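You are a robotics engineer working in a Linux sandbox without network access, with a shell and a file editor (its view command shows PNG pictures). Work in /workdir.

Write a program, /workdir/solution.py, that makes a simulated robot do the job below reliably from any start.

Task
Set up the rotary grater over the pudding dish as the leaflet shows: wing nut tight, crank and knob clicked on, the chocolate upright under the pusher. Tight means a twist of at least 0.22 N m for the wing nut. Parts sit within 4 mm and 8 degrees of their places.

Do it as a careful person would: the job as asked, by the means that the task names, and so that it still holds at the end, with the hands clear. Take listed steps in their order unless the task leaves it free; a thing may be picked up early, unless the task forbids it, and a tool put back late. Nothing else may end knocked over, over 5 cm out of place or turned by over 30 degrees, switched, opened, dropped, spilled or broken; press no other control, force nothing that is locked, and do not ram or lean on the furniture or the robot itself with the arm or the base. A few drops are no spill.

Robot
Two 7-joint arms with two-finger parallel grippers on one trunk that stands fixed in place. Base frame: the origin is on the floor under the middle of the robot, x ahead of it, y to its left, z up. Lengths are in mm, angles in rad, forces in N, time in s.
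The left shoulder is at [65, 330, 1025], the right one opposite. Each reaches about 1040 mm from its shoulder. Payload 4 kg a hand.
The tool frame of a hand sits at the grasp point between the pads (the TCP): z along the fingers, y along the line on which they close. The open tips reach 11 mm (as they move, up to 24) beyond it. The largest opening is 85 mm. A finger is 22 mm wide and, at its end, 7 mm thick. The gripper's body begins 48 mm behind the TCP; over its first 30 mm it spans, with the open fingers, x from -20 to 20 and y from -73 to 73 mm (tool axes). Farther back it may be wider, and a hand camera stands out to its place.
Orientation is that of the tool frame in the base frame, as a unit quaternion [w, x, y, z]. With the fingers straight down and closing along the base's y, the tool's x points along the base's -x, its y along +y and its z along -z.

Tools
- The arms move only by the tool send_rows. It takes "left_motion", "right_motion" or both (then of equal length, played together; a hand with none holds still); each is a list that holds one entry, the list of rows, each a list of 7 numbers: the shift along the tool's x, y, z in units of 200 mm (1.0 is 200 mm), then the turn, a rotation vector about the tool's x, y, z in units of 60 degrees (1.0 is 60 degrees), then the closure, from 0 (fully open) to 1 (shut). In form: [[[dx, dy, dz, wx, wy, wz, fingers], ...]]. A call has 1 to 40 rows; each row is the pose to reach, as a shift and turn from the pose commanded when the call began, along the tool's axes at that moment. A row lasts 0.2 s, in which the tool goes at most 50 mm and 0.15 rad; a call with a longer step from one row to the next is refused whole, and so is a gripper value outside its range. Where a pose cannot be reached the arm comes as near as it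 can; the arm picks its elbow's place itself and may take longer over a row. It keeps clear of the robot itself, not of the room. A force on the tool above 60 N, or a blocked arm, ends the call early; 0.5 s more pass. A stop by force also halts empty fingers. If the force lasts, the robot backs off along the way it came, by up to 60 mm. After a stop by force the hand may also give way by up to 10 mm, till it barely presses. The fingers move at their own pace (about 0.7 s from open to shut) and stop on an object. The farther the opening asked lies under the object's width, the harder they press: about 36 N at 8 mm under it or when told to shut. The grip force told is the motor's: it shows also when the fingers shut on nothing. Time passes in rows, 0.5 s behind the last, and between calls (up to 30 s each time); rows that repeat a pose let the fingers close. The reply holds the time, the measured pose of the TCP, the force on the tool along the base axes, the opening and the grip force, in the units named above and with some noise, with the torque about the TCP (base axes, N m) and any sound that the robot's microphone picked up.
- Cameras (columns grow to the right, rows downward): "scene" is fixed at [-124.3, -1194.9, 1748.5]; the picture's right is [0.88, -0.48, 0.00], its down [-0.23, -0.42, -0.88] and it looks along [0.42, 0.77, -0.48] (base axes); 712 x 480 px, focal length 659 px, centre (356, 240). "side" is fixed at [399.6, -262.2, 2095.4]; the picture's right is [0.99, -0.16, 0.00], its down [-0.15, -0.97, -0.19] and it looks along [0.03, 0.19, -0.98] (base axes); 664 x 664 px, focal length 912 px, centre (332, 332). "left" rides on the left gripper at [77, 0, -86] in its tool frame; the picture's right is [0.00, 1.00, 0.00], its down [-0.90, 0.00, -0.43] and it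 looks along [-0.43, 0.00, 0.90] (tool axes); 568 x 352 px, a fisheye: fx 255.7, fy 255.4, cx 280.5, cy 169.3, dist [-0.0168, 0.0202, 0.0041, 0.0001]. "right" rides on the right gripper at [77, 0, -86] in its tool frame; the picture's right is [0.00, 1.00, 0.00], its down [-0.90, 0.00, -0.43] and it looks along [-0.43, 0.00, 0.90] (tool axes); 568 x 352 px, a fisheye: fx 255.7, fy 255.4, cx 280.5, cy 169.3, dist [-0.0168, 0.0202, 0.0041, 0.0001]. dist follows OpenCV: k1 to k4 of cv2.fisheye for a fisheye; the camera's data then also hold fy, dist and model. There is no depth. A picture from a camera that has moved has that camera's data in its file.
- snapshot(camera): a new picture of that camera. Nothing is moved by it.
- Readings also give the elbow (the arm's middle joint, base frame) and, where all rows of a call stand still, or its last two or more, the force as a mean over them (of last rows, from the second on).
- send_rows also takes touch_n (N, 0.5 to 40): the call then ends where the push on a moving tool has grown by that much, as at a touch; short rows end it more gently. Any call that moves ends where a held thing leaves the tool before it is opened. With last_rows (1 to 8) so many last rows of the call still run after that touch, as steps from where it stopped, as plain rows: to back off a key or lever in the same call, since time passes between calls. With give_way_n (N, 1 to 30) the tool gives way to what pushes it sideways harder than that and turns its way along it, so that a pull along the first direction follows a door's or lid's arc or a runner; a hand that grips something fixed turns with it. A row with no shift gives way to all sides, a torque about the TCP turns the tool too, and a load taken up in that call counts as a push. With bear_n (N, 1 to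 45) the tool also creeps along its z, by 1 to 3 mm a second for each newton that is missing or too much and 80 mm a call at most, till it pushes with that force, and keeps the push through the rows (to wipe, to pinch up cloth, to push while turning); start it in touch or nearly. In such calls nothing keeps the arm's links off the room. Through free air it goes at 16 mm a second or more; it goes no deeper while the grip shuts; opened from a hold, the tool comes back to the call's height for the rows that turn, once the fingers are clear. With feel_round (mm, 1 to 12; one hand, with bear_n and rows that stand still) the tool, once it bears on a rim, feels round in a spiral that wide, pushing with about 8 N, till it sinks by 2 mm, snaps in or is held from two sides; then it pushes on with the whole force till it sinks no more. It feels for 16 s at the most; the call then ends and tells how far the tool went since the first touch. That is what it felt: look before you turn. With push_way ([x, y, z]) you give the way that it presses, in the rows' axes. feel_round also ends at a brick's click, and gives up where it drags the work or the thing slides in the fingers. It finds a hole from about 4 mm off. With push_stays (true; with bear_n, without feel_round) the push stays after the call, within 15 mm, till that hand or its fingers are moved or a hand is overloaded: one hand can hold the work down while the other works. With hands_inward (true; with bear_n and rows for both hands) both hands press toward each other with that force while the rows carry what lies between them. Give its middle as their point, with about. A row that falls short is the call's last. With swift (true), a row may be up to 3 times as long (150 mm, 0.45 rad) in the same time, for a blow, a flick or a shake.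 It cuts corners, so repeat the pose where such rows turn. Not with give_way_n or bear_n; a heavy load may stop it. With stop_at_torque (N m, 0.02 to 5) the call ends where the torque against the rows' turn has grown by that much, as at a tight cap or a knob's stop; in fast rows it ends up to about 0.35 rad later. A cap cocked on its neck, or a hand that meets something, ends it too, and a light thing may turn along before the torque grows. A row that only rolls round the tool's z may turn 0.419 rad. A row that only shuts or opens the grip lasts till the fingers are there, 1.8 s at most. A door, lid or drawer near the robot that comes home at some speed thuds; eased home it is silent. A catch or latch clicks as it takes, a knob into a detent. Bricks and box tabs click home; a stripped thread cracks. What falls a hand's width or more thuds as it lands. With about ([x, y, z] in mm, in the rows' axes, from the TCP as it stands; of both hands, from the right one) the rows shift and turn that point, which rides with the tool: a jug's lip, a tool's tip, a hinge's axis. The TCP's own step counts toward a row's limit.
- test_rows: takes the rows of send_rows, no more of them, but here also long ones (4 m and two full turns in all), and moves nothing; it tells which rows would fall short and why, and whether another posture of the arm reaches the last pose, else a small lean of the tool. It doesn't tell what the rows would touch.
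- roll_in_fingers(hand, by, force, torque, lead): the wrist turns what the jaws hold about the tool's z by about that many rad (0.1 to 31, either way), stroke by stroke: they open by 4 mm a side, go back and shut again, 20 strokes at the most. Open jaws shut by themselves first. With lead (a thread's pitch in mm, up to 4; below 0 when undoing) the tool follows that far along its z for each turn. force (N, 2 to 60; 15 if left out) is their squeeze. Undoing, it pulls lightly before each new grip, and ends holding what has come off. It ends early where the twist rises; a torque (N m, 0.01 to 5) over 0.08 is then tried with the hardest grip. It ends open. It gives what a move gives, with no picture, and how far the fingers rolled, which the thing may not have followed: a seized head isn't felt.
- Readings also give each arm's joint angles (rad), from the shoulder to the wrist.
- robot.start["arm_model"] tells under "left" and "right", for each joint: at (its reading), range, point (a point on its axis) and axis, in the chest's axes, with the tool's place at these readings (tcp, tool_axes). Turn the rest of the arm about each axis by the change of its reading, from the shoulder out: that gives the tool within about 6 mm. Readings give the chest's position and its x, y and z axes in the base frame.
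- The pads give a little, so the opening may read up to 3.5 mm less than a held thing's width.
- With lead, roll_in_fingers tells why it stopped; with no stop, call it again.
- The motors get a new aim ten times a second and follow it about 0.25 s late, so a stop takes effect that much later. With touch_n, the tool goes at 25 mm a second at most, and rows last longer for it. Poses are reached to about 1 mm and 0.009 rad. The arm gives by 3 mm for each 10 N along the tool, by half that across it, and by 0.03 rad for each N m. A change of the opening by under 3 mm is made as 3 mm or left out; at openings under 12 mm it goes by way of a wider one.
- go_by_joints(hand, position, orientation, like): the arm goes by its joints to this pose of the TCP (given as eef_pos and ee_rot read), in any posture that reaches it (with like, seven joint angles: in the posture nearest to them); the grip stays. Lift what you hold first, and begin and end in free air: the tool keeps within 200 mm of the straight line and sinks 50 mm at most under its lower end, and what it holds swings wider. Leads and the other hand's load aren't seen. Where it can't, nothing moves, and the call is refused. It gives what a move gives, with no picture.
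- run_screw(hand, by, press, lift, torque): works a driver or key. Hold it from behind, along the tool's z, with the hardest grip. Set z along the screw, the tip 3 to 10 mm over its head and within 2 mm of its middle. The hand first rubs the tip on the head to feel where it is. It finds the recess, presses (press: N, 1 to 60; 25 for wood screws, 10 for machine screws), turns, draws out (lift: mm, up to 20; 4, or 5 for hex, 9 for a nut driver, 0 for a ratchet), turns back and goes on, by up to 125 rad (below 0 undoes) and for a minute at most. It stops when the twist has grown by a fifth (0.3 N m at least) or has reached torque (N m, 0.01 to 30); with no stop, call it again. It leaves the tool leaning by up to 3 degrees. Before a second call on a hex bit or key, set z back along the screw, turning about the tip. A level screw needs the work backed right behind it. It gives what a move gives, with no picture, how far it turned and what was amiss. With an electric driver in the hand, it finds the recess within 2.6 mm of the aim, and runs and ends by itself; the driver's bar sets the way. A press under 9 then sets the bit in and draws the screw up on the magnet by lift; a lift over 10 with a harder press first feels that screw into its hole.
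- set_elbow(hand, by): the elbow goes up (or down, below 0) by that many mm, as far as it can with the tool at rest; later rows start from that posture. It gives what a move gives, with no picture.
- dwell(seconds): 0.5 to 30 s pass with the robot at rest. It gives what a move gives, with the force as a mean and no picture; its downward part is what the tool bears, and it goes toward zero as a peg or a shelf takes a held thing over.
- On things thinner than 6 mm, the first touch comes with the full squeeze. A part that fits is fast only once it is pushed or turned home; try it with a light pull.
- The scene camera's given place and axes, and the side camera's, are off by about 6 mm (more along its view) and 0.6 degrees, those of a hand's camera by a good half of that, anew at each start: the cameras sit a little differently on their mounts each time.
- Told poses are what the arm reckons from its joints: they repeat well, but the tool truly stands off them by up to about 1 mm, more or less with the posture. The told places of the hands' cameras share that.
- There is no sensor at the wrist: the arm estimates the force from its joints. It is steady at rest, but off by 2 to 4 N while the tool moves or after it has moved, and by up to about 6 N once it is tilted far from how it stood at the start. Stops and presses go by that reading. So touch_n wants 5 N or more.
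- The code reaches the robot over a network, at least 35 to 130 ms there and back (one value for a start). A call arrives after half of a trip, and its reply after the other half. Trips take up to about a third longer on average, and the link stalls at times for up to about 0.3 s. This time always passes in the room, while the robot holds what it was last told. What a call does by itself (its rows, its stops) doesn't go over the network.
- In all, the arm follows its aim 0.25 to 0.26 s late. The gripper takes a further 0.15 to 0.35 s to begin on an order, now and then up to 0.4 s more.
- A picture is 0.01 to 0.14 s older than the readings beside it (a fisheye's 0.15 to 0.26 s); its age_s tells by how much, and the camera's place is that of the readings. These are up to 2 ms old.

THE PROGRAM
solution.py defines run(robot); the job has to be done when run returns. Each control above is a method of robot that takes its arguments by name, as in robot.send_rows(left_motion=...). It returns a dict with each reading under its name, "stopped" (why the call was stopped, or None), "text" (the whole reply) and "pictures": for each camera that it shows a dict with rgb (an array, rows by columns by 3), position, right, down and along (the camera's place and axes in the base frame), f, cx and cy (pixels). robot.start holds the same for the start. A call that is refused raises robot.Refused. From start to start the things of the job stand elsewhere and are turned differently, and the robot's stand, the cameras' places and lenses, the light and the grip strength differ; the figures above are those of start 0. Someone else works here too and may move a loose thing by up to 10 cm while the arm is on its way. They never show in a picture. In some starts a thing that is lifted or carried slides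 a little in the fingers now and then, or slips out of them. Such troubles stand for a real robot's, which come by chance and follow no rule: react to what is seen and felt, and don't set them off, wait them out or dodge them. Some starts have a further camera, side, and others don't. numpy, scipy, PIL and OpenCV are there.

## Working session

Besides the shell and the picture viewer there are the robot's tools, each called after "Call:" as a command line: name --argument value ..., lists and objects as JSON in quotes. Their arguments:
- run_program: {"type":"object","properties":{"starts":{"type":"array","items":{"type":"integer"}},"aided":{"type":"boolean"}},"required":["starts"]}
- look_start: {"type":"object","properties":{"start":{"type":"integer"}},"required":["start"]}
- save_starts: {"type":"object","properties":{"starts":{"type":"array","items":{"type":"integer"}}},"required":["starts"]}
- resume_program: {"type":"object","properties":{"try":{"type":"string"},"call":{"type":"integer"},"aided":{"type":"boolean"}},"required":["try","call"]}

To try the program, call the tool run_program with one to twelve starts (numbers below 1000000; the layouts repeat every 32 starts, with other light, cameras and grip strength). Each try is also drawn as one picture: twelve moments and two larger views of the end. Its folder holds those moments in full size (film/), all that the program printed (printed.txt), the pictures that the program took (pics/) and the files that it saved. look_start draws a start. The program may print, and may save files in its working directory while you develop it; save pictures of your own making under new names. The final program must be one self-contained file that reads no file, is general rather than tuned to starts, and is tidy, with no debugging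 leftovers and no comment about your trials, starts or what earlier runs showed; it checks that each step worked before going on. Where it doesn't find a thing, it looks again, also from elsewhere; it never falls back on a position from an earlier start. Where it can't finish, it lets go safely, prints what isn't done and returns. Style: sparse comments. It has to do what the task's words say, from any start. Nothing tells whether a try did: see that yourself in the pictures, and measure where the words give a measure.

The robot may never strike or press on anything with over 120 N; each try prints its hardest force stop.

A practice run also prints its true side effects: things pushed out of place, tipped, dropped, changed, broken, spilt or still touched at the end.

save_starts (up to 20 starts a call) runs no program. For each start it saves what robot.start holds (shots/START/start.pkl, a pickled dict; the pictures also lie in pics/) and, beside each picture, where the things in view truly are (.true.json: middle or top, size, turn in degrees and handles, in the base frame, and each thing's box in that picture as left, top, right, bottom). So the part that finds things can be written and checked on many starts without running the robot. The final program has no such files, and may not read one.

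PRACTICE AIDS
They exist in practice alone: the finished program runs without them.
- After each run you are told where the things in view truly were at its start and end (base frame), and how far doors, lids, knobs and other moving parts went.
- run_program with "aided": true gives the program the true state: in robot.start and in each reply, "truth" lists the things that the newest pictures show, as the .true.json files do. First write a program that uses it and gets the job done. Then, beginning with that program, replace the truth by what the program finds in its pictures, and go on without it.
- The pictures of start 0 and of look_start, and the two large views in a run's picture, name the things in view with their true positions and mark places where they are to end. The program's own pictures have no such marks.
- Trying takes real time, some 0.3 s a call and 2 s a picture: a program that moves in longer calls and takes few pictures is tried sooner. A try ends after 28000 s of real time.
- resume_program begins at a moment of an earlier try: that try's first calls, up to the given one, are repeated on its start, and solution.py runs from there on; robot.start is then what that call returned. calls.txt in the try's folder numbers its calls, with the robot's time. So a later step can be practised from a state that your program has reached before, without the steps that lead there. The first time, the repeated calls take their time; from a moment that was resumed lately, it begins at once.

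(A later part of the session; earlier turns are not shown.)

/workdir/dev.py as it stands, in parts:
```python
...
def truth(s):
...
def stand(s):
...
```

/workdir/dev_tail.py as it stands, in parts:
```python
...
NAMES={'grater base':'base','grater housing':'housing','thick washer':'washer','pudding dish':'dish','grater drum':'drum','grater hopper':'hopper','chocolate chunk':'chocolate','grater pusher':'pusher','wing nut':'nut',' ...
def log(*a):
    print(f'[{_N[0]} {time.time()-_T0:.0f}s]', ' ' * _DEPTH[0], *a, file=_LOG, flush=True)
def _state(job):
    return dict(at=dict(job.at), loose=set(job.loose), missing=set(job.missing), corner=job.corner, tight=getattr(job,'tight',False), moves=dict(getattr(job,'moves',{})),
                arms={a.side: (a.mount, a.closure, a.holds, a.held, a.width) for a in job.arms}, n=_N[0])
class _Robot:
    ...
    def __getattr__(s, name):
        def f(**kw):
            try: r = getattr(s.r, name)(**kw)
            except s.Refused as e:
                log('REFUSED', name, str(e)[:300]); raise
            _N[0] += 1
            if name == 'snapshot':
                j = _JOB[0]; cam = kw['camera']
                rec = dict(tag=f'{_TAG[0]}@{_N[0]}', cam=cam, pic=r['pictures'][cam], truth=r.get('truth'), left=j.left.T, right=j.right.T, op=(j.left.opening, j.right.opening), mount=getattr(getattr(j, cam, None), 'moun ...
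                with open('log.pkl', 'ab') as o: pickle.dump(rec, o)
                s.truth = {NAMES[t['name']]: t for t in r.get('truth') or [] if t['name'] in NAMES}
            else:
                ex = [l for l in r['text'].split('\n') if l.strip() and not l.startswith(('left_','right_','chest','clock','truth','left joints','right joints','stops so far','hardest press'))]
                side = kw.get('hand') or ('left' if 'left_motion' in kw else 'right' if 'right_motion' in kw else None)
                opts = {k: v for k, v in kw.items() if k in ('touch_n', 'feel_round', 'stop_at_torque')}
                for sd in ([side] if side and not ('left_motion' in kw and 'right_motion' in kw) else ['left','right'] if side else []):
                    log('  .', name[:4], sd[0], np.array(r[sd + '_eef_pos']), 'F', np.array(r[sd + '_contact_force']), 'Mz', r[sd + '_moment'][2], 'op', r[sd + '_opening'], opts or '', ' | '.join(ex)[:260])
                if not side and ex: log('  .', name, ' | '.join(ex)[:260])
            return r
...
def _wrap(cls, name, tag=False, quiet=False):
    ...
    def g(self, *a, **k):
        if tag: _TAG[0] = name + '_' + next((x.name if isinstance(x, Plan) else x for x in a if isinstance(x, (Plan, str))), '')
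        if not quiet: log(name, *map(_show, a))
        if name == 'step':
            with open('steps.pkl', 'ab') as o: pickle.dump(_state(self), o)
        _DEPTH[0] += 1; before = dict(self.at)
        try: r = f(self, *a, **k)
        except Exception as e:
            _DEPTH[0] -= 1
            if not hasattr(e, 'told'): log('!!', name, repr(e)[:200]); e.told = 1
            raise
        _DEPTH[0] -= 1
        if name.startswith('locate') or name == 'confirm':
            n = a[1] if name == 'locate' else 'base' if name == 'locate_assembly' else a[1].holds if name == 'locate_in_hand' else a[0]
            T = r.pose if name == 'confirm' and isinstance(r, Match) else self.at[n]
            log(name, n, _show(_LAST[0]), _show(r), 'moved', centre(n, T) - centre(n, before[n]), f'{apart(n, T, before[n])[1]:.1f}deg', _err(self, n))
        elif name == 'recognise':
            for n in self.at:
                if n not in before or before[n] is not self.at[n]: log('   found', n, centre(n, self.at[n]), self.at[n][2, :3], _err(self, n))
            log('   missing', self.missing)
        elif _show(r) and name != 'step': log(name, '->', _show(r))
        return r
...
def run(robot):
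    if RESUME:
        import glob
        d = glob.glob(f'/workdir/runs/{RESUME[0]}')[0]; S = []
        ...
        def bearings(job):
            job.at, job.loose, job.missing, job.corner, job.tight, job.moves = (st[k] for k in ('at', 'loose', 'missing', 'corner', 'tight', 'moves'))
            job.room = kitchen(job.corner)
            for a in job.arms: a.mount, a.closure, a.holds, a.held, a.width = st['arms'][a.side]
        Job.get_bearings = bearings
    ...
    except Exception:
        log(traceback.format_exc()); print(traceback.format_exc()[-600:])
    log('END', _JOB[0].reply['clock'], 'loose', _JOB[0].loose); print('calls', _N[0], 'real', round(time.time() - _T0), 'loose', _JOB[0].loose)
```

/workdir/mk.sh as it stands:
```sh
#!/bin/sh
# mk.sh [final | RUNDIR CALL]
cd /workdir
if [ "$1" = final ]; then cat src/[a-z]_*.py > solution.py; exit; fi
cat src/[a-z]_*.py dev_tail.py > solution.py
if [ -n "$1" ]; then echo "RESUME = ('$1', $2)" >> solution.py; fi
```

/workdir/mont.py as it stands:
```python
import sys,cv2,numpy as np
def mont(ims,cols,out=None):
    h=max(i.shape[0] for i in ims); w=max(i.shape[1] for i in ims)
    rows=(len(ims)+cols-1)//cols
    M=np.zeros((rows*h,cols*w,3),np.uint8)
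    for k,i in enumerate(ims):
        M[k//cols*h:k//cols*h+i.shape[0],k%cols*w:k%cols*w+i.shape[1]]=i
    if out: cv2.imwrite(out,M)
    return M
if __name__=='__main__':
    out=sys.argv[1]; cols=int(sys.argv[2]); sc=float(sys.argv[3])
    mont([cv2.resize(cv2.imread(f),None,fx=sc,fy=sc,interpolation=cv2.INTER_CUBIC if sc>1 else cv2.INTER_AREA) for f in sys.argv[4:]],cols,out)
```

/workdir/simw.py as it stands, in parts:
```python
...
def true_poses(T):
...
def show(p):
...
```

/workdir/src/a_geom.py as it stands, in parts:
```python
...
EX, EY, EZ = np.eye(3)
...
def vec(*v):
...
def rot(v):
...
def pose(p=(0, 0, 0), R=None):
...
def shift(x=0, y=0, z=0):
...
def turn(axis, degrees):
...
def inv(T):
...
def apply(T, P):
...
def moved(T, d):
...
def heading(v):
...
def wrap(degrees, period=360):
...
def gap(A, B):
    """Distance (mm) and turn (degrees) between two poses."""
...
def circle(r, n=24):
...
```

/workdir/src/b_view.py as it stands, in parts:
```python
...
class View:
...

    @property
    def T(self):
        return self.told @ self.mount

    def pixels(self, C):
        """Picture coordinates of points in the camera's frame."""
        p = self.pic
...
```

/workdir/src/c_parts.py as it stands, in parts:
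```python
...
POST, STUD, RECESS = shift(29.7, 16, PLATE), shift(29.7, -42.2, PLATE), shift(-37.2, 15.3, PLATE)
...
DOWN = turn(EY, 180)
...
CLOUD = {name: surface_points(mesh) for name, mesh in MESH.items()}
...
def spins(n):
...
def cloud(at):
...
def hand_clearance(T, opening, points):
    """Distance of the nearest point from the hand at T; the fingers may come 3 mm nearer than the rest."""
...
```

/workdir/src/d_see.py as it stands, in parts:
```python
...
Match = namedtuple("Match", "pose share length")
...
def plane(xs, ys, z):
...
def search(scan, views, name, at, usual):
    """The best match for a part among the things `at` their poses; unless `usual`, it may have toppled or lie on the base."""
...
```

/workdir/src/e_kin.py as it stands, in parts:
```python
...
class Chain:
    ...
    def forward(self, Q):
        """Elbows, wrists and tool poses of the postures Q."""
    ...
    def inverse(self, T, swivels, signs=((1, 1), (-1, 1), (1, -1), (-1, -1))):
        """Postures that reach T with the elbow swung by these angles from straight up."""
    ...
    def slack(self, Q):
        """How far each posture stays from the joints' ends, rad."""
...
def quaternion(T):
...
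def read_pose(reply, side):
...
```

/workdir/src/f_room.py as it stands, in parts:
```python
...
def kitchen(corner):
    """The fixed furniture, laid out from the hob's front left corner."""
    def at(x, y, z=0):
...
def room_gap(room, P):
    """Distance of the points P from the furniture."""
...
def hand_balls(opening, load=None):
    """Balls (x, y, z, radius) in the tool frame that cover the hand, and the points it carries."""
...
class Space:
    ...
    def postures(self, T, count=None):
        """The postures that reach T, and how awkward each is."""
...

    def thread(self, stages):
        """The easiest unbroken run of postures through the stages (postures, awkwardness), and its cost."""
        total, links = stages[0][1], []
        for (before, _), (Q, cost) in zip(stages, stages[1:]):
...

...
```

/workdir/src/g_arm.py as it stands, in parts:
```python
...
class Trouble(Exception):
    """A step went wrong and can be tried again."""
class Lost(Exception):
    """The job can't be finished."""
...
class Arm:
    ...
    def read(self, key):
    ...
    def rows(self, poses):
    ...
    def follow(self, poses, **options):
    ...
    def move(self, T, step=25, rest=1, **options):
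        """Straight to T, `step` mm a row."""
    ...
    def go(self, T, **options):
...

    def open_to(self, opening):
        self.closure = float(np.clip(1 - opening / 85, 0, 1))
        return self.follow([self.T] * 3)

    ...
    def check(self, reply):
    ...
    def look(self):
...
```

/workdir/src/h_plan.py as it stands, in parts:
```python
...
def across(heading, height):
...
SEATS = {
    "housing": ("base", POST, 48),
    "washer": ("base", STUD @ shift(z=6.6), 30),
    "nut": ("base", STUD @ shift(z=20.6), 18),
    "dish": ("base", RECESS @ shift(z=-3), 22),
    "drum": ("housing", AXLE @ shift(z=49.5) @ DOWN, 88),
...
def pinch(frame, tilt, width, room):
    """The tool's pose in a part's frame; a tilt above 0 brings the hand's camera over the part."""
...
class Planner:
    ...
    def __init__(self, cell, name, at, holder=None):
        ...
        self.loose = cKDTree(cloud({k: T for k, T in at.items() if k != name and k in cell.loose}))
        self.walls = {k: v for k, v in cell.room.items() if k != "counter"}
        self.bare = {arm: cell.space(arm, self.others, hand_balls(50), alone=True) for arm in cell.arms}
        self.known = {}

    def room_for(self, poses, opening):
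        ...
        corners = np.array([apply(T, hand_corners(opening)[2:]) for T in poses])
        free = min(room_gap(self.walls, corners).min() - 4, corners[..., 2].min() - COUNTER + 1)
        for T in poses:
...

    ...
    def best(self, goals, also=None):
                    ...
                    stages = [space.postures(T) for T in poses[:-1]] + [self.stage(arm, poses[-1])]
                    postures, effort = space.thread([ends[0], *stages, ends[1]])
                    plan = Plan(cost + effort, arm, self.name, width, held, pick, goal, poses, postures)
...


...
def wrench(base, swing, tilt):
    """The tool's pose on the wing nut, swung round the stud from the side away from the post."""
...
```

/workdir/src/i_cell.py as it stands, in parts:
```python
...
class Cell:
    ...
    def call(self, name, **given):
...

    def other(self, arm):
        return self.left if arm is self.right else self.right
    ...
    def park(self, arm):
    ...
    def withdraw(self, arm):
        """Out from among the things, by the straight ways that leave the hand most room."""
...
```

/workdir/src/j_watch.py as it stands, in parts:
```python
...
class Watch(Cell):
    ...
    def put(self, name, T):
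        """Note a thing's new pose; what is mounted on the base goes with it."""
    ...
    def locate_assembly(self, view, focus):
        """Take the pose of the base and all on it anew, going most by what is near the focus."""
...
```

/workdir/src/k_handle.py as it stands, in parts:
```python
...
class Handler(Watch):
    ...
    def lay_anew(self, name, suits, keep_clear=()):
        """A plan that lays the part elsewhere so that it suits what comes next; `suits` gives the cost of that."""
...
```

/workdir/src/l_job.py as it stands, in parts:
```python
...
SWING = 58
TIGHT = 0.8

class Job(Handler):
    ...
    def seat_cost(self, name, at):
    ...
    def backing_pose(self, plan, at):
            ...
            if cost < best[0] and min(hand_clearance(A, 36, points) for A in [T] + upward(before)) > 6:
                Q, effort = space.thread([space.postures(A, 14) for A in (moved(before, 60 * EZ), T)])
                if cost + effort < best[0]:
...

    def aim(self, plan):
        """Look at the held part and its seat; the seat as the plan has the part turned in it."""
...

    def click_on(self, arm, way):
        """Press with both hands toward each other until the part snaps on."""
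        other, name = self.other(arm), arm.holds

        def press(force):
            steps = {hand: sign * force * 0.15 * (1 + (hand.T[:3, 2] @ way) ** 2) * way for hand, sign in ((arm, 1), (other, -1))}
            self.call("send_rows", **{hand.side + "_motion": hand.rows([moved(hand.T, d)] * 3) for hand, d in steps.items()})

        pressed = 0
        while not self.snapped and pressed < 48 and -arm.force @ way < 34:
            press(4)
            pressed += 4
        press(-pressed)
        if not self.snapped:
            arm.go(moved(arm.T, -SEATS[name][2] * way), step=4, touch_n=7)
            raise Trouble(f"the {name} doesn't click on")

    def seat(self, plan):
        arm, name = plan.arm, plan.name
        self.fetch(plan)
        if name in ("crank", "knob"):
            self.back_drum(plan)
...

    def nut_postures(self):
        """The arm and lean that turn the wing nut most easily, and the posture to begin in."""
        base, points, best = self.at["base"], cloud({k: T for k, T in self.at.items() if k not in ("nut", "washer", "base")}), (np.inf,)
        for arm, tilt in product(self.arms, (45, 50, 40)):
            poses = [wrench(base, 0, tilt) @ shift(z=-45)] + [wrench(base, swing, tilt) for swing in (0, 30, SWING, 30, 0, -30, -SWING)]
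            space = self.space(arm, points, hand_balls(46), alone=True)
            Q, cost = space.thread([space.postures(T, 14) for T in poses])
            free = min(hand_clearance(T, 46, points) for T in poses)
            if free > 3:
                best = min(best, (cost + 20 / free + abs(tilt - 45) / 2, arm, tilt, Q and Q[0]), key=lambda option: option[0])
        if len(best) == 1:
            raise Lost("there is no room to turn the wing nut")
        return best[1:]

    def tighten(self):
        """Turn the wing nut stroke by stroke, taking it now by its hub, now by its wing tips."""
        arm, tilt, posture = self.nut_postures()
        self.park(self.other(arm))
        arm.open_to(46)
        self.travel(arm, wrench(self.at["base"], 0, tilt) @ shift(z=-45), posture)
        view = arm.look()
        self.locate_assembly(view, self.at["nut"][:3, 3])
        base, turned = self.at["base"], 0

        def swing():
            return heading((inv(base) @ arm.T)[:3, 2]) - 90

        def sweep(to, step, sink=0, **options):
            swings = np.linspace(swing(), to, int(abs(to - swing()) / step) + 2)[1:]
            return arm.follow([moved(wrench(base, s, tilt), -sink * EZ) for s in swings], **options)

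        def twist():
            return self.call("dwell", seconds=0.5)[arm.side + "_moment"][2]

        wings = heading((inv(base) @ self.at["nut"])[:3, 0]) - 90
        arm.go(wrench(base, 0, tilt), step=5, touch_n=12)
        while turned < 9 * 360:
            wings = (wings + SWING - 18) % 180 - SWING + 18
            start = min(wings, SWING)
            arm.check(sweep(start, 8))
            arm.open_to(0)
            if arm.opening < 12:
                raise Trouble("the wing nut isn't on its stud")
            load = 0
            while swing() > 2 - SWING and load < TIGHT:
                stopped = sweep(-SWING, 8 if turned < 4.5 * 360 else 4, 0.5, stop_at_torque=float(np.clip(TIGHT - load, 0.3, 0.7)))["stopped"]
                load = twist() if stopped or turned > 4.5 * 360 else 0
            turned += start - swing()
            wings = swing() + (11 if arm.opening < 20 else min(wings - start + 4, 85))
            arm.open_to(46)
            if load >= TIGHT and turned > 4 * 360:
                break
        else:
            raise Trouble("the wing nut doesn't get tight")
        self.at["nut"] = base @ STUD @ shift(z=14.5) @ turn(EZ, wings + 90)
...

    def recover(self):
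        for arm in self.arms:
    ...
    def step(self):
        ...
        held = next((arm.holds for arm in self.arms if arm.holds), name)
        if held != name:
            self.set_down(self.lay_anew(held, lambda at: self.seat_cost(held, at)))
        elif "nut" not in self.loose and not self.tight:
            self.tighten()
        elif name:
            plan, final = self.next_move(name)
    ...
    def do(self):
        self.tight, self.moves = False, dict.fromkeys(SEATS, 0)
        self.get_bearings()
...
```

View /workdir/v/a.png

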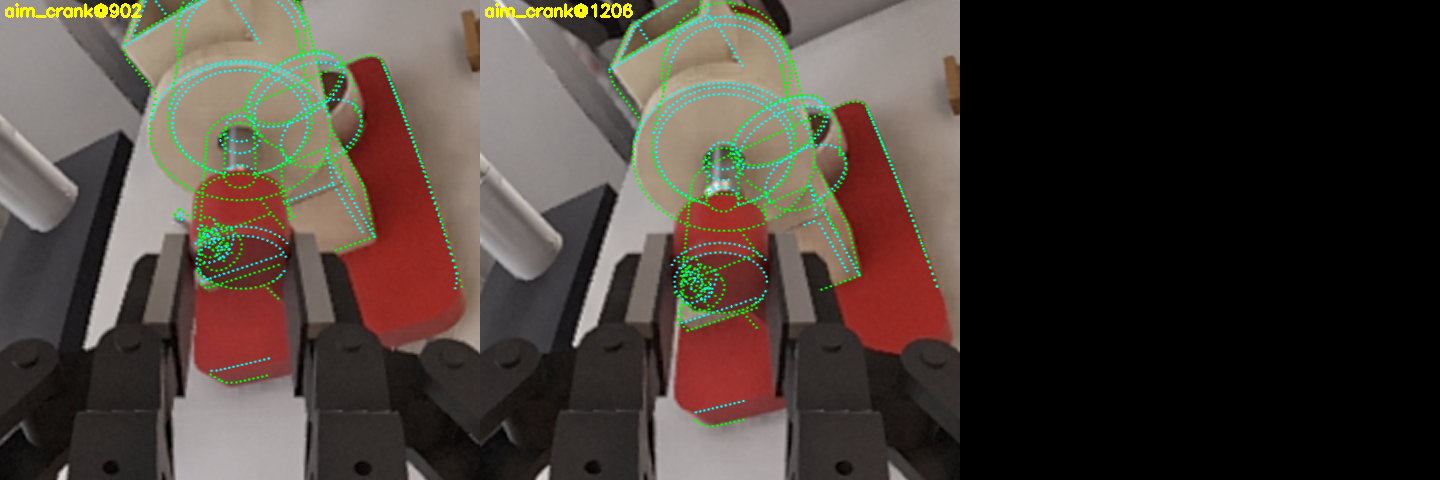

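```bash
cd /workdir; grep -c heard runs/030_start2/trace.txt; grep heard runs/030_start2/trace.txt | cut -c1-250 | head; tail -n 28 runs/023_start23/solution.py; cut -c1-200 runs/023_start23/printed.txt | head -50; cat dev.py; cat simw.py | head -60
```

```text
0
        a.open_to(p.width+PLAY); s.travel(a,p.poses[0],p.postures[1]); s.snap(a,p.name+'_pre')
        a.move(moved(p.pick,12*EZ)); a.move(p.pick,step=5); a.open_to(0); s.say(a,'grip'); a.holds,a.held=p.name,inv(a.T)@s.at[p.name]
        a.move(p.poses[0],step=15); s.snap(a,p.name+'_lift')
        for T,q in zip(p.poses[1:],p.postures[2:]): s.hop(a,q,T)
        a.move(moved(p.goal.pose@inv(a.held),p.goal.out)); s.snap(a,p.name+'_hover'); s.say(a,'hover')
    def drop(s,a):
        s.at[a.holds]=a.T@a.held; a.open_to(a.opening+10); s.snap(a,a.holds+'_open'); s.tr(a.holds); a.move(a.T@shift(z=-30)); a.slide(40*EZ); s.snap(a,a.holds+'_left'); s.tr(a.holds); a.holds=None
def grasp(c,yaw,tilt,width,depth,dx=0):
    """hand whose camera is toward heading yaw; tilt>0: camera on top"""
    T=pose(c)@turn(EZ,yaw+180)@DOWN@turn(EY,tilt)
    return T@shift(-dx,0,depth-tip_reach(width))
P0=dict(base=pose((498.4,-32.4,900))@turn(EZ,-89.8),housing=pose((443.7,141.1,900))@turn(EZ,-53.3),hopper=pose((488,-253.7,900))@turn(EZ,-101.7),chocolate=pose((402.5,-68.2,900))@turn(EZ,-31),
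 washer=pose((652,-74.3,900)),pusher=pose((517.1,-161.2,900))@turn(EZ,-102.8),crank=pose((592,-92,900))@turn(EZ,-72),nut=pose((418.3,-202.4,900))@turn(EZ,-115.7),dish=pose((563.3,151.2,900)),
 knob=pose((578.8,-226.1,911.5))@turn(EZ,43)@turn(EY,86)@shift(z=-17.5),drum=pose((612,45,929))@turn(EZ,101)@turn(EY,90)@shift(z=-48))
def aim(c,yaw,down,dist):
    """camera looks at c from dist, along heading yaw, `down` degrees below level (camera on top)"""
    T=turn(EZ,yaw+180)@DOWN@turn(EY,90-down+25.5)
    return pose(vec(*c)-T[:3,:3]@(vec(77,0,-86)+dist*vec(-0.43,0,0.903)),T[:3,:3])
def run(robot):
    c=Cell(robot,23,(0,50)); R,L=c.R,c.L
    c.park(L); B=c.at['base']
    G=grasp(apply(B@POST,(0,0,5)),96,0,22,0)
    R.open_to(45); c.travel(R,moved(G,100*EZ),then=[G,G@turn(EZ,45),G@turn(EZ,90),G@turn(EZ,135),G@turn(EZ,180)]); R.move(G,step=10); c.say(R,'at'); R.open_to(0); c.say(R,'grip')
    for k in range(4): R.slide(3*EZ,rest=3); c.say(R,'lift'); c.snap(R,'b'); c.tr('base')
    R.slide(70*EZ,step=10,rest=3); c.say(R,'up'); c.snap('scene','b'); c.tr('base')
    mid=moved(B,82*EZ); held=inv(R.T)@mid
    R.follow([mid@turn(EZ,-a)@inv(held) for a in np.linspace(0,180,37)[1:]]); c.say(R,'turned'); c.snap('scene','b'); c.tr('base')
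    R.slide(-82*EZ,step=8,touch_n=25); c.say(R,'down'); R.open_to(45); R.slide(100*EZ); c.snap(R,'b'); c.tr('base')
10 at t 20.2 right [489.8  27.9 946.9] z [-0. -0. -1.] F [0.9 0.1 0.8] M [-0.08  0.03 -0.03] op 45.3 0.1
11 grip t 22.0 right [489.5  27.9 946.8] z [-0. -0. -1.] F [-0.7 -0.3  0.9] M [ 0.   -0.05 -0.03] op 22.1 34.3
12 lift t 23.3 right [489.5  27.9 946.8] z [ 0.  0. -1.] F [ 1.   0.5 -6.1] M [-0.18  0.29  0.21] op 22.1 34.8
    truth grater base [508.0, 0.0, 927.0] 96.0 0 {}
14 lift t 24.8 right [489.5  27.9 946.9] z [-0. -0. -1.] F [  0.4   0.5 -13.9] M [0.09 0.02 0.05] op 22.1 34.5
    truth grater base [508.0, 0.0, 927.0] 96.0 0 {}
16 lift t 26.2 right [489.7  27.7 947.9] z [-0.  0. -1.] F [  1.1   0.  -18. ] M [0.18 0.21 0.07] op 22.1 34.7
    truth grater base [508.0, 0.0, 928.0] 96.0 1 {}
18 lift t 27.6 right [489.8  27.1 951.5] z [-0.  0. -1.] F [  1.5  -1.  -19.2] M [ 0.17  0.27 -0.08] op 22.1 35.5
    truth grater base [509.0, 0.0, 930.0] 96.0 2 {}
20 up t 31.2 right [ 489.4   28.1 1028.9] z [-0.01 -0.   -1.  ] F [ -0.6  -0.3 -23.4] M [ 0.48  0.24 -0.23] op 22.1 35.1
    truth grater base [507.0, 7.0, 986.0] 95.0 36 {}
22 turned t 39.1 right [ 526.2  -27.8 1028.7] z [ 0.01  0.   -1.  ] F [  0.1  -1.1 -21.7] M [ 0.08 -0.13 -0.17] op 22.1 34.3
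    truth grater base [509.0, -8.0, 981.0] -86.0 43 {}
24 down t 43.2 right [528.5 -30.2 957.3] z [ 0.01  0.02 -1.  ] F [-0.5 -5.8 -4.4] M [0.34 0.   0.17] op 22.1 34.8
    truth grater base [509.0, 2.0, 927.0] -84.0 0 {}
import glob,pickle,json,sys
for f in sorted(glob.glob('/workdir/src/[a-z]_*.py')): exec(compile(open(f).read(),f,'exec'))
from mont import mont
np.set_printoptions(precision=2,suppress=True,linewidth=160)
def step6(d): return pose(d[:3],rot(np.asarray(d[3:])/57.3))
def overlay(v,items,c=None,w=120,out=360,gam=0.7,screens=()):
    if c is None: c=v.project(apply(items[0][1],(items[0][0].tris.reshape(-1,3).min(0)+items[0][0].tris.reshape(-1,3).max(0))/2))
    sc=out/w
    M=np.array([[sc,0,out/2-sc*c[0]],[0,sc,out/2-sc*c[1]]])
    im=cv2.warpAffine(np.ascontiguousarray(v.pic['rgb'][...,::-1]),M,(out,out),flags=cv2.INTER_CUBIC)
    im=(255*(im/255.)**gam).astype(np.uint8)
    for m,T in items:
        idx,s,n,o=v.edge_points(m,T,screens,step=max(1,5/sc))
        P=m.edges[idx,0]+s*(m.edges[idx,1]-m.edges[idx,0])
        for q,oo in zip(v.project(apply(T,P))*sc+M[:,2],o):
            cv2.circle(im,(int(q[0]*16),int(q[1]*16)),10,(0,255,0) if oo else (255,255,0),-1,cv2.LINE_AA,4)
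    return im
def shapefit(views,build,p0,fixed=(),iters=(6,4,3,2,2,1.5,1.5),mount=None,prior=3.,quiet=False,screens=()):
    """build(p)->(mesh,T); p dict; keys m0..m5 = mount of all views"""
    p=dict(p0); keys=[k for k in p if k not in fixed]
    def setm(p):
        if 'm0' in p:
            for v in views: v.mount=step6([p[f'm{i}'] for i in range(6)])
    for reach in iters:
        setm(p); m,T=build(p); obs=[]
        for v in views:
            idx,s,n,o=v.edge_points(m,T,screens)
            if len(idx)==0: continue
            P=m.edges[idx,0]+s*(m.edges[idx,1]-m.edges[idx,0]); uv=v.project(apply(T,P))
            d,st=v.find_edges(uv,n,reach); obs.append((v,idx,s,n,uv+d[:,None]*n,st/(st+5)))
        def res(p):
            setm(p); m,T=build(p)
            return np.concatenate([((v.project(apply(T,m.edges[idx,0]+s*(m.edges[idx,1]-m.edges[idx,0])))-q)*n).sum(1) for v,idx,s,n,q,w in obs])
        w0=np.concatenate([o[-1] for o in obs]); r=res(p)
        J=np.stack([(res({**p,k:p[k]+0.01})-r)/0.01 for k in keys],1); dx=np.zeros(len(keys))
        off=np.array([p[k]-p0[k] for k in keys])
        for _ in range(6):
            e=r+J@dx; w=w0/(1+(e/(0.25*reach))**2)**2
            H=J.T@(J*w[:,None])+np.eye(len(keys))*10/prior**2
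            dx=-np.linalg.solve(H,J.T@(w*r)+off*10/prior**2)
        for k,d in zip(keys,dx): p[k]+=d
    setm(p)
    if not quiet: print('n',len(r),'med',np.median(abs(e)).round(2),{k:round(float(v),2) for k,v in p.items()})
    return p
def load(run,pref=''):
    run=str(run); d=glob.glob(f'/workdir/runs/{int(run.split(":")[0]):03d}_start{run.split(":")[1] if ":" in run else "*"}')[0]
    if glob.glob(d+'/shots.pkl'): S=pickle.load(open(d+'/shots.pkl','rb'))
    else:
        S=[]
        with open(d+'/log.pkl','rb') as f:
            while f.peek(1): S.append(pickle.load(f))
    def mk(s):
        c=s['cam']
        return View(s['pic'],s.get('mount'),apply(s[c],hand_screen(s['op'][c=='right'])) if c in('left','right') else None)
    return [(s,mk(s)) for s in S if s['tag'].startswith(pref)]
def start(s): return pickle.load(open(f'/workdir/shots/{s}/start.pkl','rb'))
def truth(s):
    T={}
    for f in glob.glob(f'/workdir/shots/{s}/pics/*.true.json'):
        for t in json.load(open(f))['things']: T[t['name']]=t
    return T
def stand(s):
    T=truth(s)
    for n,c in (('small burner cap',(569,-452)),('fridge door',(311,531)),('oven mode dial',(335,-429)),('front left knob',(443,-524))):
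        if n in T: return np.array(T[n]['centre'][:2])-c
    return {2:vec(50,50),25:vec(50,100)}[s]
def rectify(v,x0,x1,y0,y1,z=900,res=1.):
    X,Y=np.meshgrid(np.arange(x1,x0,-res),np.arange(y1,y0,-res),indexing='ij')
    P=np.stack([X,Y,0*X+z],-1); uv=v.project(P); ok=v.shows(uv,1)&(apply(inv(v.T),P)[...,2]>0)
    return (v.sample(v.rgb,uv)*ok[...,None])[...,::-1].astype(np.uint8).copy()
def wire(v,lines,sc=1.5):
    im=cv2.resize(np.ascontiguousarray(v.pic['rgb'][...,::-1]),None,fx=sc,fy=sc,interpolation=cv2.INTER_CUBIC); im=(255*(im/255.)**0.75).astype(np.uint8)
    for a,b in lines:
        P=np.linspace(a,b,40); ok=apply(inv(v.T),P)[:,2]>10
        if ok.sum()>1: cv2.polylines(im,[((v.project(P[ok])+0.5)*sc).astype(np.int32)],False,(0,255,0),1)
    return im
def boxlines(lo,hi):
    import itertools
    C=[np.array(c,float) for c in itertools.product(*zip(lo,hi))]
    return [(a,b) for i,a in enumerate(C) for b in C[i+1:] if (a!=b).sum()==1]
# offline world from truth (dev)
from dev import *
import time
NAMES={'grater base':'base','grater housing':'housing','thick washer':'washer','pudding dish':'dish','grater drum':'drum','grater hopper':'hopper','chocolate chunk':'chocolate','grater pusher':'pusher','wing nut':'nut','grater crank':'crank','crank knob':'knob','drum rest':'rest'}
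def true_poses(T):
    at={}
    for k,t in T.items():
        if k not in NAMES: continue
        n=NAMES[k]; c=vec(*t['centre']); yaw=t['yaw']
        P=MESH[n].tris.reshape(-1,3); mid=(P.min(0)+P.max(0))/2
        if n=='drum':
            yaw=T['drum rest']['yaw'] if 'drum rest' in T else yaw+8
            A=turn(EZ,yaw+180)@turn(EY,90)
        elif n=='knob' and t['tilt']>45: A=turn(EZ,yaw+180)@turn(EY,86)
        else: A=turn(EZ,yaw)
        at[n]=pose(c)@A@pose(-mid)
        if n not in('drum','knob'): at[n][2,3]=900
    if 'rest' not in at and 'drum' in at: at['rest']=pose((*apply(at['drum'],(0,0,51))[:2],900))@turn(EZ,heading(at['drum'][:3,2]))
    return at
class FArm:
    def __init__(s,st,side): s.side=side; s.chain=Chain(st['arm_model'][side],vec(*st['chest position']))
class FCell:
    def __init__(s,k):
        st=start(k); s.arms=[FArm(st,'right'),FArm(st,'left')]; s.at=true_poses(truth(k)); s.room=kitchen(vec(396,-312)+stand(k))
        s.loose=set(SPINS); s.corner=vec(396,-312)+stand(k)
    def over_counter(s,P,m=0):
        P=P[...,:2]-s.corner
        return (P[...,0]>-48+m)&(P[...,0]<302-m)&(P[...,1]>m)&(P[...,1]<525-m)
    def space(s,arm,points,hand,alone=False):
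        return Space(arm.chain,hand,s.room,np.zeros((0,4)),points)
def seats(B):
    H=B@POST; K=H@AXLE@shift(z=34)
    return dict(housing=H,washer=B@STUD@shift(z=6.6),nut=B@STUD@shift(z=19),dish=B@RECESS@shift(z=-3),drum=H@AXLE@shift(z=49.5)@DOWN,crank=K,knob=K@shift(52,0,7.5),hopper=H@shift(z=118),chocolate=H@shift(z=140),pusher=H@shift(z=142.7))
LEAD=dict(housing=50,washer=32,nut=22,dish=25,drum=90,crank=30,knob=36,hopper=25,chocolate=30,pusher=30)
def goals(n,G): return [Goal(G@A,G[:3,2]*LEAD[n],0) for A in (spins(24) if n=='nut' else SPINS[n])]
def show(p):
    E=p.goal.pose@inv(p.held)
    return f'{p.name} {p.arm.side[0]} c{p.cost:.0f} w{p.width:.0f} lean {lean(p.pick):.0f}/{lean(E):.0f}{"u" if E[2,0]<-0.2 else ""}'
if __name__=='__main__':
  for k in map(int,sys.argv[1:]):
    c=FCell(k); out=[]; t=time.time()
    for n,G in seats(c.at['base']).items():
        p=Planner(c,n,c.at).best(goals(n,G))
        if p is None:
            p=Planner(c,n,{k:T for k,T in c.at.items() if k==n or k not in c.loose}).best(goals(n,G))
            out.append(f'**{n} NONE**' if p is None else f'**{n} blocked by {in_the_way(p,{k:c.at[k] for k in c.loose if k!=n})}**')
        elif p.cost>30: out.append(show(p))
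        else: out.append(n[:3]+p.arm.side[0].upper())
        c.at[n]=G; c.loose.discard(n)
    print('==',k,stand(k),round(heading(c.at['base'][:3,0])),f'{time.time()-t:.0f}s',' | '.join(out),flush=True)
```

```bash
cd /workdir; cat > /tmp/ed.py <<'E'
import re
def sub(path, old, new, count=1):
    s=open(path).read()
    assert old in s, (path, old[:60])
    open(path,'w').write(s.replace(old,new,count))
def method(path, name, new):
    s=open(path).read()
    m=re.search(r'^( *)def '+name+r'\(.*?(?=\n\n+(?:\1| {0,4})(?:def |class |@|#|[A-Z_]+ ?[,=])|\Z)', s, re.S|re.M)
    i=m.start(); ind=m.group(1)
    lines=s[i:].split('\n'); k=1
    while k<len(lines) and (not lines[k].strip() or lines[k].startswith(ind+' ')): k+=1
    while not lines[k-1].strip(): k-=1
    open(path,'w').write(s[:i]+new.strip('\n')+'\n'+'\n'.join(lines[k:]))
E
cp /tmp/ed.py ed.py; cat > /tmp/e.py <<'E'
from ed import *
J='src/l_job.py'
sub('src/h_plan.py','RECESS @ shift(z=-3), 22','RECESS @ shift(z=-9.5), 27')
sub(J,'TIGHT = 0.8','TIGHT = 0.36')
method(J,'click_on','''
    def click_on(self, arm, way):
        """Press with both hands toward each other until the part snaps on."""
        name, ways = arm.holds, {arm: way, self.other(arm): -way}
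        idle, travel = {hand: hand.force for hand in ways}, dict.fromkeys(ways, 0)

        def press(steps):
            self.call("send_rows", **{hand.side + "_motion": hand.rows([moved(hand.T, d * ways[hand])] * 3) for hand, d in steps.items()})

        for force in np.arange(7, 48 if name == "crank" else 32, 4):
            if not self.snapped:
                steps = {hand: np.clip(0.4 * (force - (idle[hand] - hand.force) @ ways[hand]), -2, 4) for hand in ways}
                travel = {hand: travel[hand] + steps[hand] for hand in ways}
                press(steps)
        press({hand: -0.55 * max((idle[hand] - hand.force) @ ways[hand], 0) for hand in ways})
        if not self.snapped:
            T = arm.T
            arm.move(moved(T, -SEATS[name][2] * way), step=1, touch_n=6)
            if gap(T, arm.T)[0] > 6 or arm.opening < arm.width - 5:
                raise Trouble(f"the {name} doesn't click on")
''')
sub(J,'''        idle, travel = {hand: hand.force for hand in ways}, dict.fromkeys(ways, 0)
''','''        idle = {hand: hand.force for hand in ways}

        def push(hand):
            return (idle[hand] - hand.force) @ ways[hand]
''')
sub(J,'''                steps = {hand: np.clip(0.4 * (force - (idle[hand] - hand.force) @ ways[hand]), -2, 4) for hand in ways}
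                travel = {hand: travel[hand] + steps[hand] for hand in ways}
                press(steps)
        press({hand: -0.55 * max((idle[hand] - hand.force) @ ways[hand], 0) for hand in ways})
''','''                press({hand: np.clip(0.4 * (force - push(hand)), -2, 4) for hand in ways})
        for _ in range(4):
            if max(map(push, ways)) > 3:
                press({hand: -0.35 * max(push(hand) + 1, 0) for hand in ways})
''')
method(J,'nut_postures','''
    def nut_postures(self):
        """The arm and lean that turn the wing nut most easily, and the posture to begin in."""
        base, points, best = self.at["base"], cloud({k: T for k, T in self.at.items() if k not in ("nut", "washer", "base")}), (np.inf,)
        for arm, tilt in product(self.arms, (45, 50, 40)):
            poses = [wrench(base, 0, tilt) @ shift(z=-45)] + [wrench(base, swing, tilt) for swing in (0, 30, SWING, 30, 0, -30, -SWING)]
            space = self.space(arm, points, hand_balls(46), alone=True)
            Q, cost = space.thread([space.postures(T, 14) for T in poses], arm.q)
            free = min(hand_clearance(T, 46, points) for T in poses)
            if free > 3 and Q:
                best = min(best, (cost + 20 / free + abs(tilt - 45) / 2, arm, tilt, Q[0]), key=lambda option: option[0])
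        if len(best) == 1:
            raise Lost("there is no room to turn the wing nut")
        return best[1:]
''')
method(J,'tighten','''
    def tighten(self):
        """Turn the wing nut stroke by stroke, taking it now by its hub, now by its wing tips."""
        arm, tilt, posture = self.nut_postures()
        self.park(self.other(arm))
        arm.open_to(46)
        self.travel(arm, wrench(self.at["base"], 0, tilt) @ shift(z=-45), posture)
        self.locate_assembly(arm.look(), self.at["nut"][:3, 3])
        base, stud = self.at["base"], self.at["base"] @ STUD

        def swing():
            return heading((inv(base) @ arm.T)[:3, 2]) - 90

        def swings(to, step):
            return np.r_[np.linspace(swing(), to, int(abs(to - swing()) / step) + 2)[1:], to, to]

        def twist():
            return (arm.moment + np.cross(arm.T[:3, 3] - stud[:3, 3], arm.force))[2]

        wings, limit = heading((inv(base) @ self.at["nut"])[:3, 0]) - 90, 0.4
        arm.go(wrench(base, 0, tilt), step=5, touch_n=12)
        for _ in range(45):
            wings, nearly = (wings + SWING - 18) % 180 - SWING + 18, self.screwed > 5.2 * 360
            start = min(wings, SWING)
            arm.check(arm.follow([wrench(base, s, tilt) for s in swings(start, 8)]))
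            arm.open_to(0, wrench(base, start, tilt))
            if arm.opening < 12:
                self.unseat("nut")
            stroke = [stud @ turn(EZ, s - swing()) @ inv(stud) @ arm.T for s in swings(-SWING, 4 if nearly else 8)]
            stopped = arm.follow(stroke, stop_at_torque=limit if nearly else 0.7)["stopped"]
            loaded, lag = twist(), 11 if arm.opening < 20 else np.clip(wings - start + 4, 60, 85)
            arm.open_to(46)
            self.screwed += np.clip(wings - swing() - lag, 0, 130)
            wings = swing() + lag
            self.at["nut"] = stud @ shift(z=max(20.6 - self.screwed / 360, 14.5)) @ turn(EZ, wings + 90)
            self.tight = loaded - twist() > TIGHT and self.screwed > 4 * 360
            if self.tight:
                break
            limit = min(limit + 0.1, 0.7) if stopped else limit
        arm.follow([wrench(base, s, tilt) for s in swings(np.clip(swing(), -40, 40), 8)])
        arm.go(arm.T @ shift(z=-25), step=8)
        self.withdraw(arm)
        if not self.tight:
            raise Trouble("the wing nut doesn't get tight")

    def unseat(self, name):
        self.loose.add(name)
        self.missing.add(name)
        raise Trouble(f"the {name} isn't in its place")
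''')
sub(J,'self.tight, self.moves = False, dict.fromkeys(SEATS, 0)','self.tight, self.screwed, self.moves = False, 0, dict.fromkeys(SEATS, 0)')
sub('src/g_arm.py','''    def open_to(self, opening):
        self.closure = float(np.clip(1 - opening / 85, 0, 1))
        return self.follow([self.T] * 3)''','''    def open_to(self, opening, T=None):
        self.closure = float(np.clip(1 - opening / 85, 0, 1))
        return self.follow([self.T if T is None else T] * 3)''')
sub('src/f_room.py','''    def thread(self, stages):
        """The easiest unbroken run of postures through the stages (postures, awkwardness), and its cost."""
        total, links = stages[0][1], []''','''    def thread(self, stages, now):
        """The easiest unbroken run of postures through the stages (postures, awkwardness), and its cost."""
        total, links = stages[0][1] + 0.7 * np.linalg.norm(stages[0][0] - now, axis=1), []''')
sub('src/h_plan.py','space.thread([ends[0], *stages, ends[1]])','space.thread([ends[0], *stages, ends[1]], arm.q)')
sub(J,'for A in (moved(before, 60 * EZ), T)])','for A in (moved(before, 60 * EZ), T)], other.q)')
E
./py /tmp/e.py; cat py; grep -n "def thread" -A16 src/f_room.py; sed -n '/def click_on/,/def seat(/p' src/l_job.py
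```

```text
#!/bin/sh
PYTHONPATH=/workdir:$PYTHONPATH exec python "$@"
108:    def thread(self, stages, now):
109-        """The easiest unbroken run of postures through the stages (postures, awkwardness), and its cost."""
110-        total, links = stages[0][1] + 0.7 * np.linalg.norm(stages[0][0] - now, axis=1), []
111-        for (before, _), (Q, cost) in zip(stages, stages[1:]):
112-            if not len(before) or not len(Q):
113-                return None, np.inf
114-            far = cdist(before, Q)
115-            options = total[:, None] + np.where(far < 1.0, 3 * far ** 2, np.inf)
116-            links.append(options.argmin(0))
117-            total = options.min(0) + cost * 3 / len(stages)
118-        picks = [total.argmin()]
119-        for link in links[::-1]:
120-            picks.append(link[picks[-1]])
121-        return [Q[k] for (Q, _), k in zip(stages, picks[::-1])], total.min()
122-
123-    def open_between(self, a, b, margin):
124-        Q = np.linspace(a, b, int((np.abs(b - a) * vec(1, 1, 0.8, 0.8, 0.5, 0.5, 0.3)).sum() / 0.04) + 2)
    def click_on(self, arm, way):
        """Press with both hands toward each other until the part snaps on."""
        name, ways = arm.holds, {arm: way, self.other(arm): -way}
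        idle = {hand: hand.force for hand in ways}

        def push(hand):
            return (idle[hand] - hand.force) @ ways[hand]

        def press(steps):
            self.call("send_rows", **{hand.side + "_motion": hand.rows([moved(hand.T, d * ways[hand])] * 3) for hand, d in steps.items()})

        for force in np.arange(7, 48 if name == "crank" else 32, 4):
            if not self.snapped:
                press({hand: np.clip(0.4 * (force - push(hand)), -2, 4) for hand in ways})
        for _ in range(4):
            if max(map(push, ways)) > 3:
                press({hand: -0.35 * max(push(hand) + 1, 0) for hand in ways})
        if not self.snapped:
            T = arm.T
            arm.move(moved(T, -SEATS[name][2] * way), step=1, touch_n=6)
            if gap(T, arm.T)[0] > 6 or arm.opening < arm.width - 5:
                raise Trouble(f"the {name} doesn't click on")

    def seat(self, plan):
```

```bash
cd /workdir; cat > /tmp/e.py <<'E'
from ed import *
J='src/l_job.py'
sub(J,'''    def recover(self):''','''    def turn_base(self):
        """Slide the base round by its post until its stud is on the robot's side; first clear the room for that."""
        base, others = self.at["base"], {k: T for k, T in self.at.items() if k != "base"}
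        points, offsets = cloud(others), plane(np.arange(-24, 25, 4), np.arange(-24, 25, 4), 0).reshape(-1, 3)
        spots = base[:3, 3] + offsets
        room = np.minimum(cKDTree(points * (1, 1, 0)).query(spots * (1, 1, 0))[0], room_gap(self.walls, spots))
        best = (np.minimum(room, 118) - 0.15 * np.linalg.norm(offsets, axis=1)).argmax()
        if room[best] < 110:
            name = min(self.loose, key=lambda k: np.linalg.norm((apply(others[k], CLOUD[k]) - spots[best])[:, :2], axis=1).min())
            disc = spots[best] + np.concatenate([np.c_[circle(r), np.zeros(24)] for r in (40, 80, 120)])
            return self.set_aside(name, disc)

        def way(base, by):
            return [pose(spots[best]) @ turn(EZ, a) @ pose(R=base[:3, :3]) for a in np.linspace(0, by, int(abs(by) / 6) + 2)]

        options, short_way = [(np.inf,)], wrap(-90 - heading(base[:3, 0]))
        for arm, S, tilt, by in product(self.arms, spins(4), (0, 20, -20), (short_way, short_way - 360 * np.sign(short_way))):
            grip = POST @ S @ pinch(across(0, 16), tilt, 22, 12)
            poses = [moved(base @ grip, 70 * EZ), base @ grip] + [T @ grip for T in way(base, by)[::-4][::-1]]
            if abs(by) < 200 and min(hand_clearance(T, 40, points) for T in poses) > 8:
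                space = self.space(arm, points, hand_balls(40), alone=True)
                Q, cost = space.thread([space.postures(T, 14) for T in poses], arm.q)
                options.append((cost + abs(tilt) / 5, arm, grip, by, Q))
        if min(option[0] for option in options) == np.inf:
            raise Lost("the base can't be turned")
        _, arm, grip, by, Q = min(options, key=lambda option: option[0])
        self.park(self.other(arm))
        arm.open_to(40)
        self.travel(arm, moved(base @ grip, 70 * EZ), Q[0])
        view = arm.look()
        self.locate_assembly(view, (base @ POST)[:3, 3])
        self.watch(view, base[:3, 3])
        base = self.at["base"]
        arm.go(base @ grip, step=5, touch_n=10)
        self.missing.add("base")
        arm.open_to(0)
        if abs(arm.opening - 22) > 4:
            raise Trouble("the fingers have missed the post")
        arm.go(moved(arm.T, 12 * EZ), step=3, rest=2)
        arm.check(arm.follow([moved(T @ grip, 4 * EZ) for T in way(base, by)[:1] * 3 + way(base, by) + way(base, by)[-1:]]))
        self.put("base", way(base, by)[-1])
        arm.move(moved(arm.T, -12 * EZ), step=3, rest=2)
        arm.open_to(40)
        arm.go(moved(arm.T, 70 * EZ), step=10)
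        self.locate_assembly(arm.look(), (self.at["base"] @ POST)[:3, 3])

    def recover(self):''')
sub(J,'''        if held != name:
            self.set_down(self.lay_anew(held, lambda at: self.seat_cost(held, at)))
''','''        if held != name:
            self.set_aside(held)
        elif name == "housing" and abs(wrap(heading(self.at["base"][:3, 0]) + 90)) > 35:
            self.turn_base()
''')
sub(J,'''    def aim(self, plan):''','''    def set_aside(self, name, keep_clear=()):
        plan = self.lay_anew(name, lambda at: min(self.seat_cost(name, at), 80), keep_clear)
        if plan is None:
            raise Lost(f"there is no place to put the {name} aside")
        self.set_down(plan)

    def aim(self, plan):''')
sub('src/i_cell.py','''    def other(self, arm):''','''    @property
    def walls(self):
        return {name: planes for name, planes in self.room.items() if name != "counter"}

    def other(self, arm):''')
sub('src/h_plan.py','''        self.walls = {k: v for k, v in cell.room.items() if k != "counter"}
''','')
sub('src/h_plan.py','room_gap(self.walls, corners)','room_gap(self.cell.walls, corners)')
E
./py /tmp/e.py
cat > dry.py <<'E'
# dry run of the job on truth with a kinematic robot:  dry.py START ...
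from simw import *
import traceback
class Refused(Exception): pass
class Fake:
    Refused=Refused
    def __init__(s,k): s.start=start(k); s.k=k
def dry(k,verbose=False):
    out=[]; t0=time.time(); N=[0]; warn=[]
    class J(Job):
        def get_bearings(s):
            s.corner=vec(396,-312)+stand(k); s.room=kitchen(s.corner); s.at=true_poses(truth(k)); s.reply=dict(s.reply)
            for a in s.arms:
                Q,c=s.space(a,alone=True).postures(pose((150,300*(1 if a is s.left else -1),1150))@turn(EZ,90*(1 if a is s.left else -1))@DOWN); s.setq(a,Q[(c+2*np.linalg.norm(Q-a.q,axis=1)).argmin()])
        def setq(s,a,q,T=None):
            T=a.chain.forward(q)[2][0] if T is None else T
            s.reply[a.side+'_joint angles']=q; s.reply[a.side+'_eef_pos']=T[:3,3]; s.reply[a.side+'_ee_rot']=quaternion(T)
        def call(s,name,**g):
            N[0]+=1; s.reply=dict(s.reply,stopped=None,text='')
            if name=='go_by_joints':
                a=getattr(s,g['hand']); s.setq(a,np.array(g['like']),read_pose({'x_ee_rot':g['orientation'],'x_eef_pos':g['position']},'x'))
            if name=='send_rows':
                for a in s.arms:
                    rows=g.get(a.side+'_motion')
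                    if not rows: continue
                    assert len(rows[0])<=40, 'too many rows'
                    T0=prev=a.T
                    for i,r in enumerate(rows[0]):
                        T=T0@pose(200*vec(*r[:3]),rot(np.radians(60)*vec(*r[3:6]))); far,tu=gap(prev,T); prev=T
                        assert far<50 and tu<8.59,('row too long',far,tu)
                        if i%3 and i<len(rows[0])-1 or far+tu<1e-6 and gap(a.T,T)[0]<1e-3: continue
                        Q=a.chain.inverse(T,np.arange(-170,171,5)); Q=Q[a.chain.slack(Q)>0] if len(Q) else Q
                        d=np.linalg.norm(Q-a.q,axis=1) if len(Q) else np.array([9])
                        if d.min()>1.3: warn.append(f'jump{d.min():.1f}@{out[-1][:12] if out else ""}')
                        s.setq(a,Q[d.argmin()] if len(Q) else a.q,T)
                    s.reply[a.side+'_opening']=max(85*(1-a.closure),s.expect if a.closure>0.99 else 0)
                if len([1 for a in s.arms if a.side+'_motion' in g])==2: s.snapped=True
            for a in s.arms:
                if a.holds: s.at[a.holds]=a.T@a.held
            return s.reply
        def take(s,p): s.expect=p.width; super().take(p)
        def turn_base(s): s.expect=22; out.append('TURN'); super().turn_base()
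        def tighten(s):
            arm,tilt,q=s.nut_postures(); s.park(s.other(arm)); arm.open_to(46); s.travel(arm,wrench(s.at['base'],0,tilt)@shift(z=-45),q)
            for w in (0,30,58,30,0,-30,-58,-40): arm.go(wrench(s.at['base'],w,tilt))
            arm.go(arm.T@shift(z=-25)); s.withdraw(arm); s.tight=True; s.at['nut']=s.at['nut']@shift(z=-6); out.append(f'tight{arm.side[0].upper()}{tilt}')
        def locate(s,*a): pass
        def locate_assembly(s,*a): s.missing.discard('base')
        def locate_in_hand(s,*a): return 1
        def watch(s,*a): pass
        def hanging(s,*a): return Match(s.at['crank'],1,100)
        def confirm(s,*a): pass
        def inspect(s,*a): return True
        def seat(s,p): out.append(show(p) if p.cost>30 else p.name[:3]+p.arm.side[0].upper()); super().seat(p)
        def set_down(s,p): out.append(f'**LAY {show(p)} up{p.goal.pose[2,:3].round(1)}**'); super().set_down(p)
        def recover(s): out.append('TROUBLE'); super().recover()
    Arm.look=lambda a:None
    j=J(Fake(k)); dry.job=j
    try: j.do()
    except Lost as e: out.append(f'LOST {e}')
    except Exception: out.append(traceback.format_exc()[-700:])
    print('==',k,f'{time.time()-t0:.0f}s',N[0],' | '.join(out),warn[:4],flush=True)
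if __name__=='__main__':
    for k in map(int,sys.argv[1:]): dry(k)
E
export OMP_NUM_THREADS=1; (timeout 550 ./py dry.py 2 23 0 > /tmp/d1.txt 2>&1 &); timeout 550 ./py dry.py 26 31 6 > /tmp/d2.txt 2>&1; sleep 5; cat /tmp/d1.txt /tmp/d2.txt
```

```text
== 2 49s 276 houL | wasL | nutR | tightL45 | disL | druL | craR | knoR | hopL | chocolate l c40 w22 lean 10/10 | pusR []
== 23 41s 281 TURN | houR | wasL | nutR | tightR45 | disL | druL | craR | knoR | hopL | chocolate r c36 w22 lean 10/10 | pusR []
== 26 37s 270 TURN | houL | wasL | nutL | tightR45 | disL | druL | craR | knoR | hopL | chocolate r c36 w22 lean 10/10 | pusR []
== 31 132s 303 TURN | **LAY drum l c27 w53 lean 10/10 up[-0.1 -1.   0.1]** | TURN | **LAY chocolate l c36 w22 lean 0/0 up[0. 0. 1.]** | TURN | houR | wasR | nutL | tightL40 | disL | druR | craR | knoR | hopL | chocolate l c36 w22 lean 10/10 | pusL []
== 6 58s 197 houL | wasL | nutL | tightR40 | disL | druL | craR | knoR | LOST there is no way to bring the hopper to its place []
```

```bash
cd /workdir; cat /tmp/d1.txt; cat > /tmp/e.py <<'E'
from ed import *
D='dev_tail.py'
sub(D,'''        def f(**kw):
''','''        def f(**kw):
            if time.time() - _T0 > CAP or _TROUBLES[0] > 5: raise _Cap()
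''')
sub(D,'''def log(*a):''','''CAP = 2100; _TROUBLES = [0]
class _Cap(BaseException): pass
def log(*a):''')
sub(D,'''        if name == 'step':
''','''        _TROUBLES[0] += name == 'recover'
        if name == 'step':
''')
sub(D,"tight=getattr(job,'tight',False),","tight=getattr(job,'tight',False), screwed=getattr(job,'screwed',0),")
sub(D,"            job.room = kitchen(job.corner)\n","            job.room = kitchen(job.corner); job.screwed = st.get('screwed', 0)\n")
sub(D,'''    except Exception:
        log(traceback''','''    except _Cap: log('CAP'); print('CAP')
    except Exception:
        log(traceback''')
sub(D,"print(traceback.format_exc()[-600:])","print(traceback.format_exc()[-300:])")
sub(D,"""'Mz', r[sd + '_moment'][2], 'op',""","""'Mz', r[sd + '_moment'][2], *(['sw', round(heading((inv(_JOB[0].at['base']) @ read_pose(r, sd))[:3, 2]) - 90), round(_JOB[0].screwed)] if _TAG[0].startswith('tighten') else []), 'op',""")
E
./py /tmp/e.py; ./mk.sh; pkill -f dry.py
```

```text
== 2 49s 276 houL | wasL | nutR | tightL45 | disL | druL | craR | knoR | hopL | chocolate l c40 w22 lean 10/10 | pusR []
== 23 41s 281 TURN | houR | wasL | nutR | tightR45 | disL | druL | craR | knoR | hopL | chocolate r c36 w22 lean 10/10 | pusR []
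```

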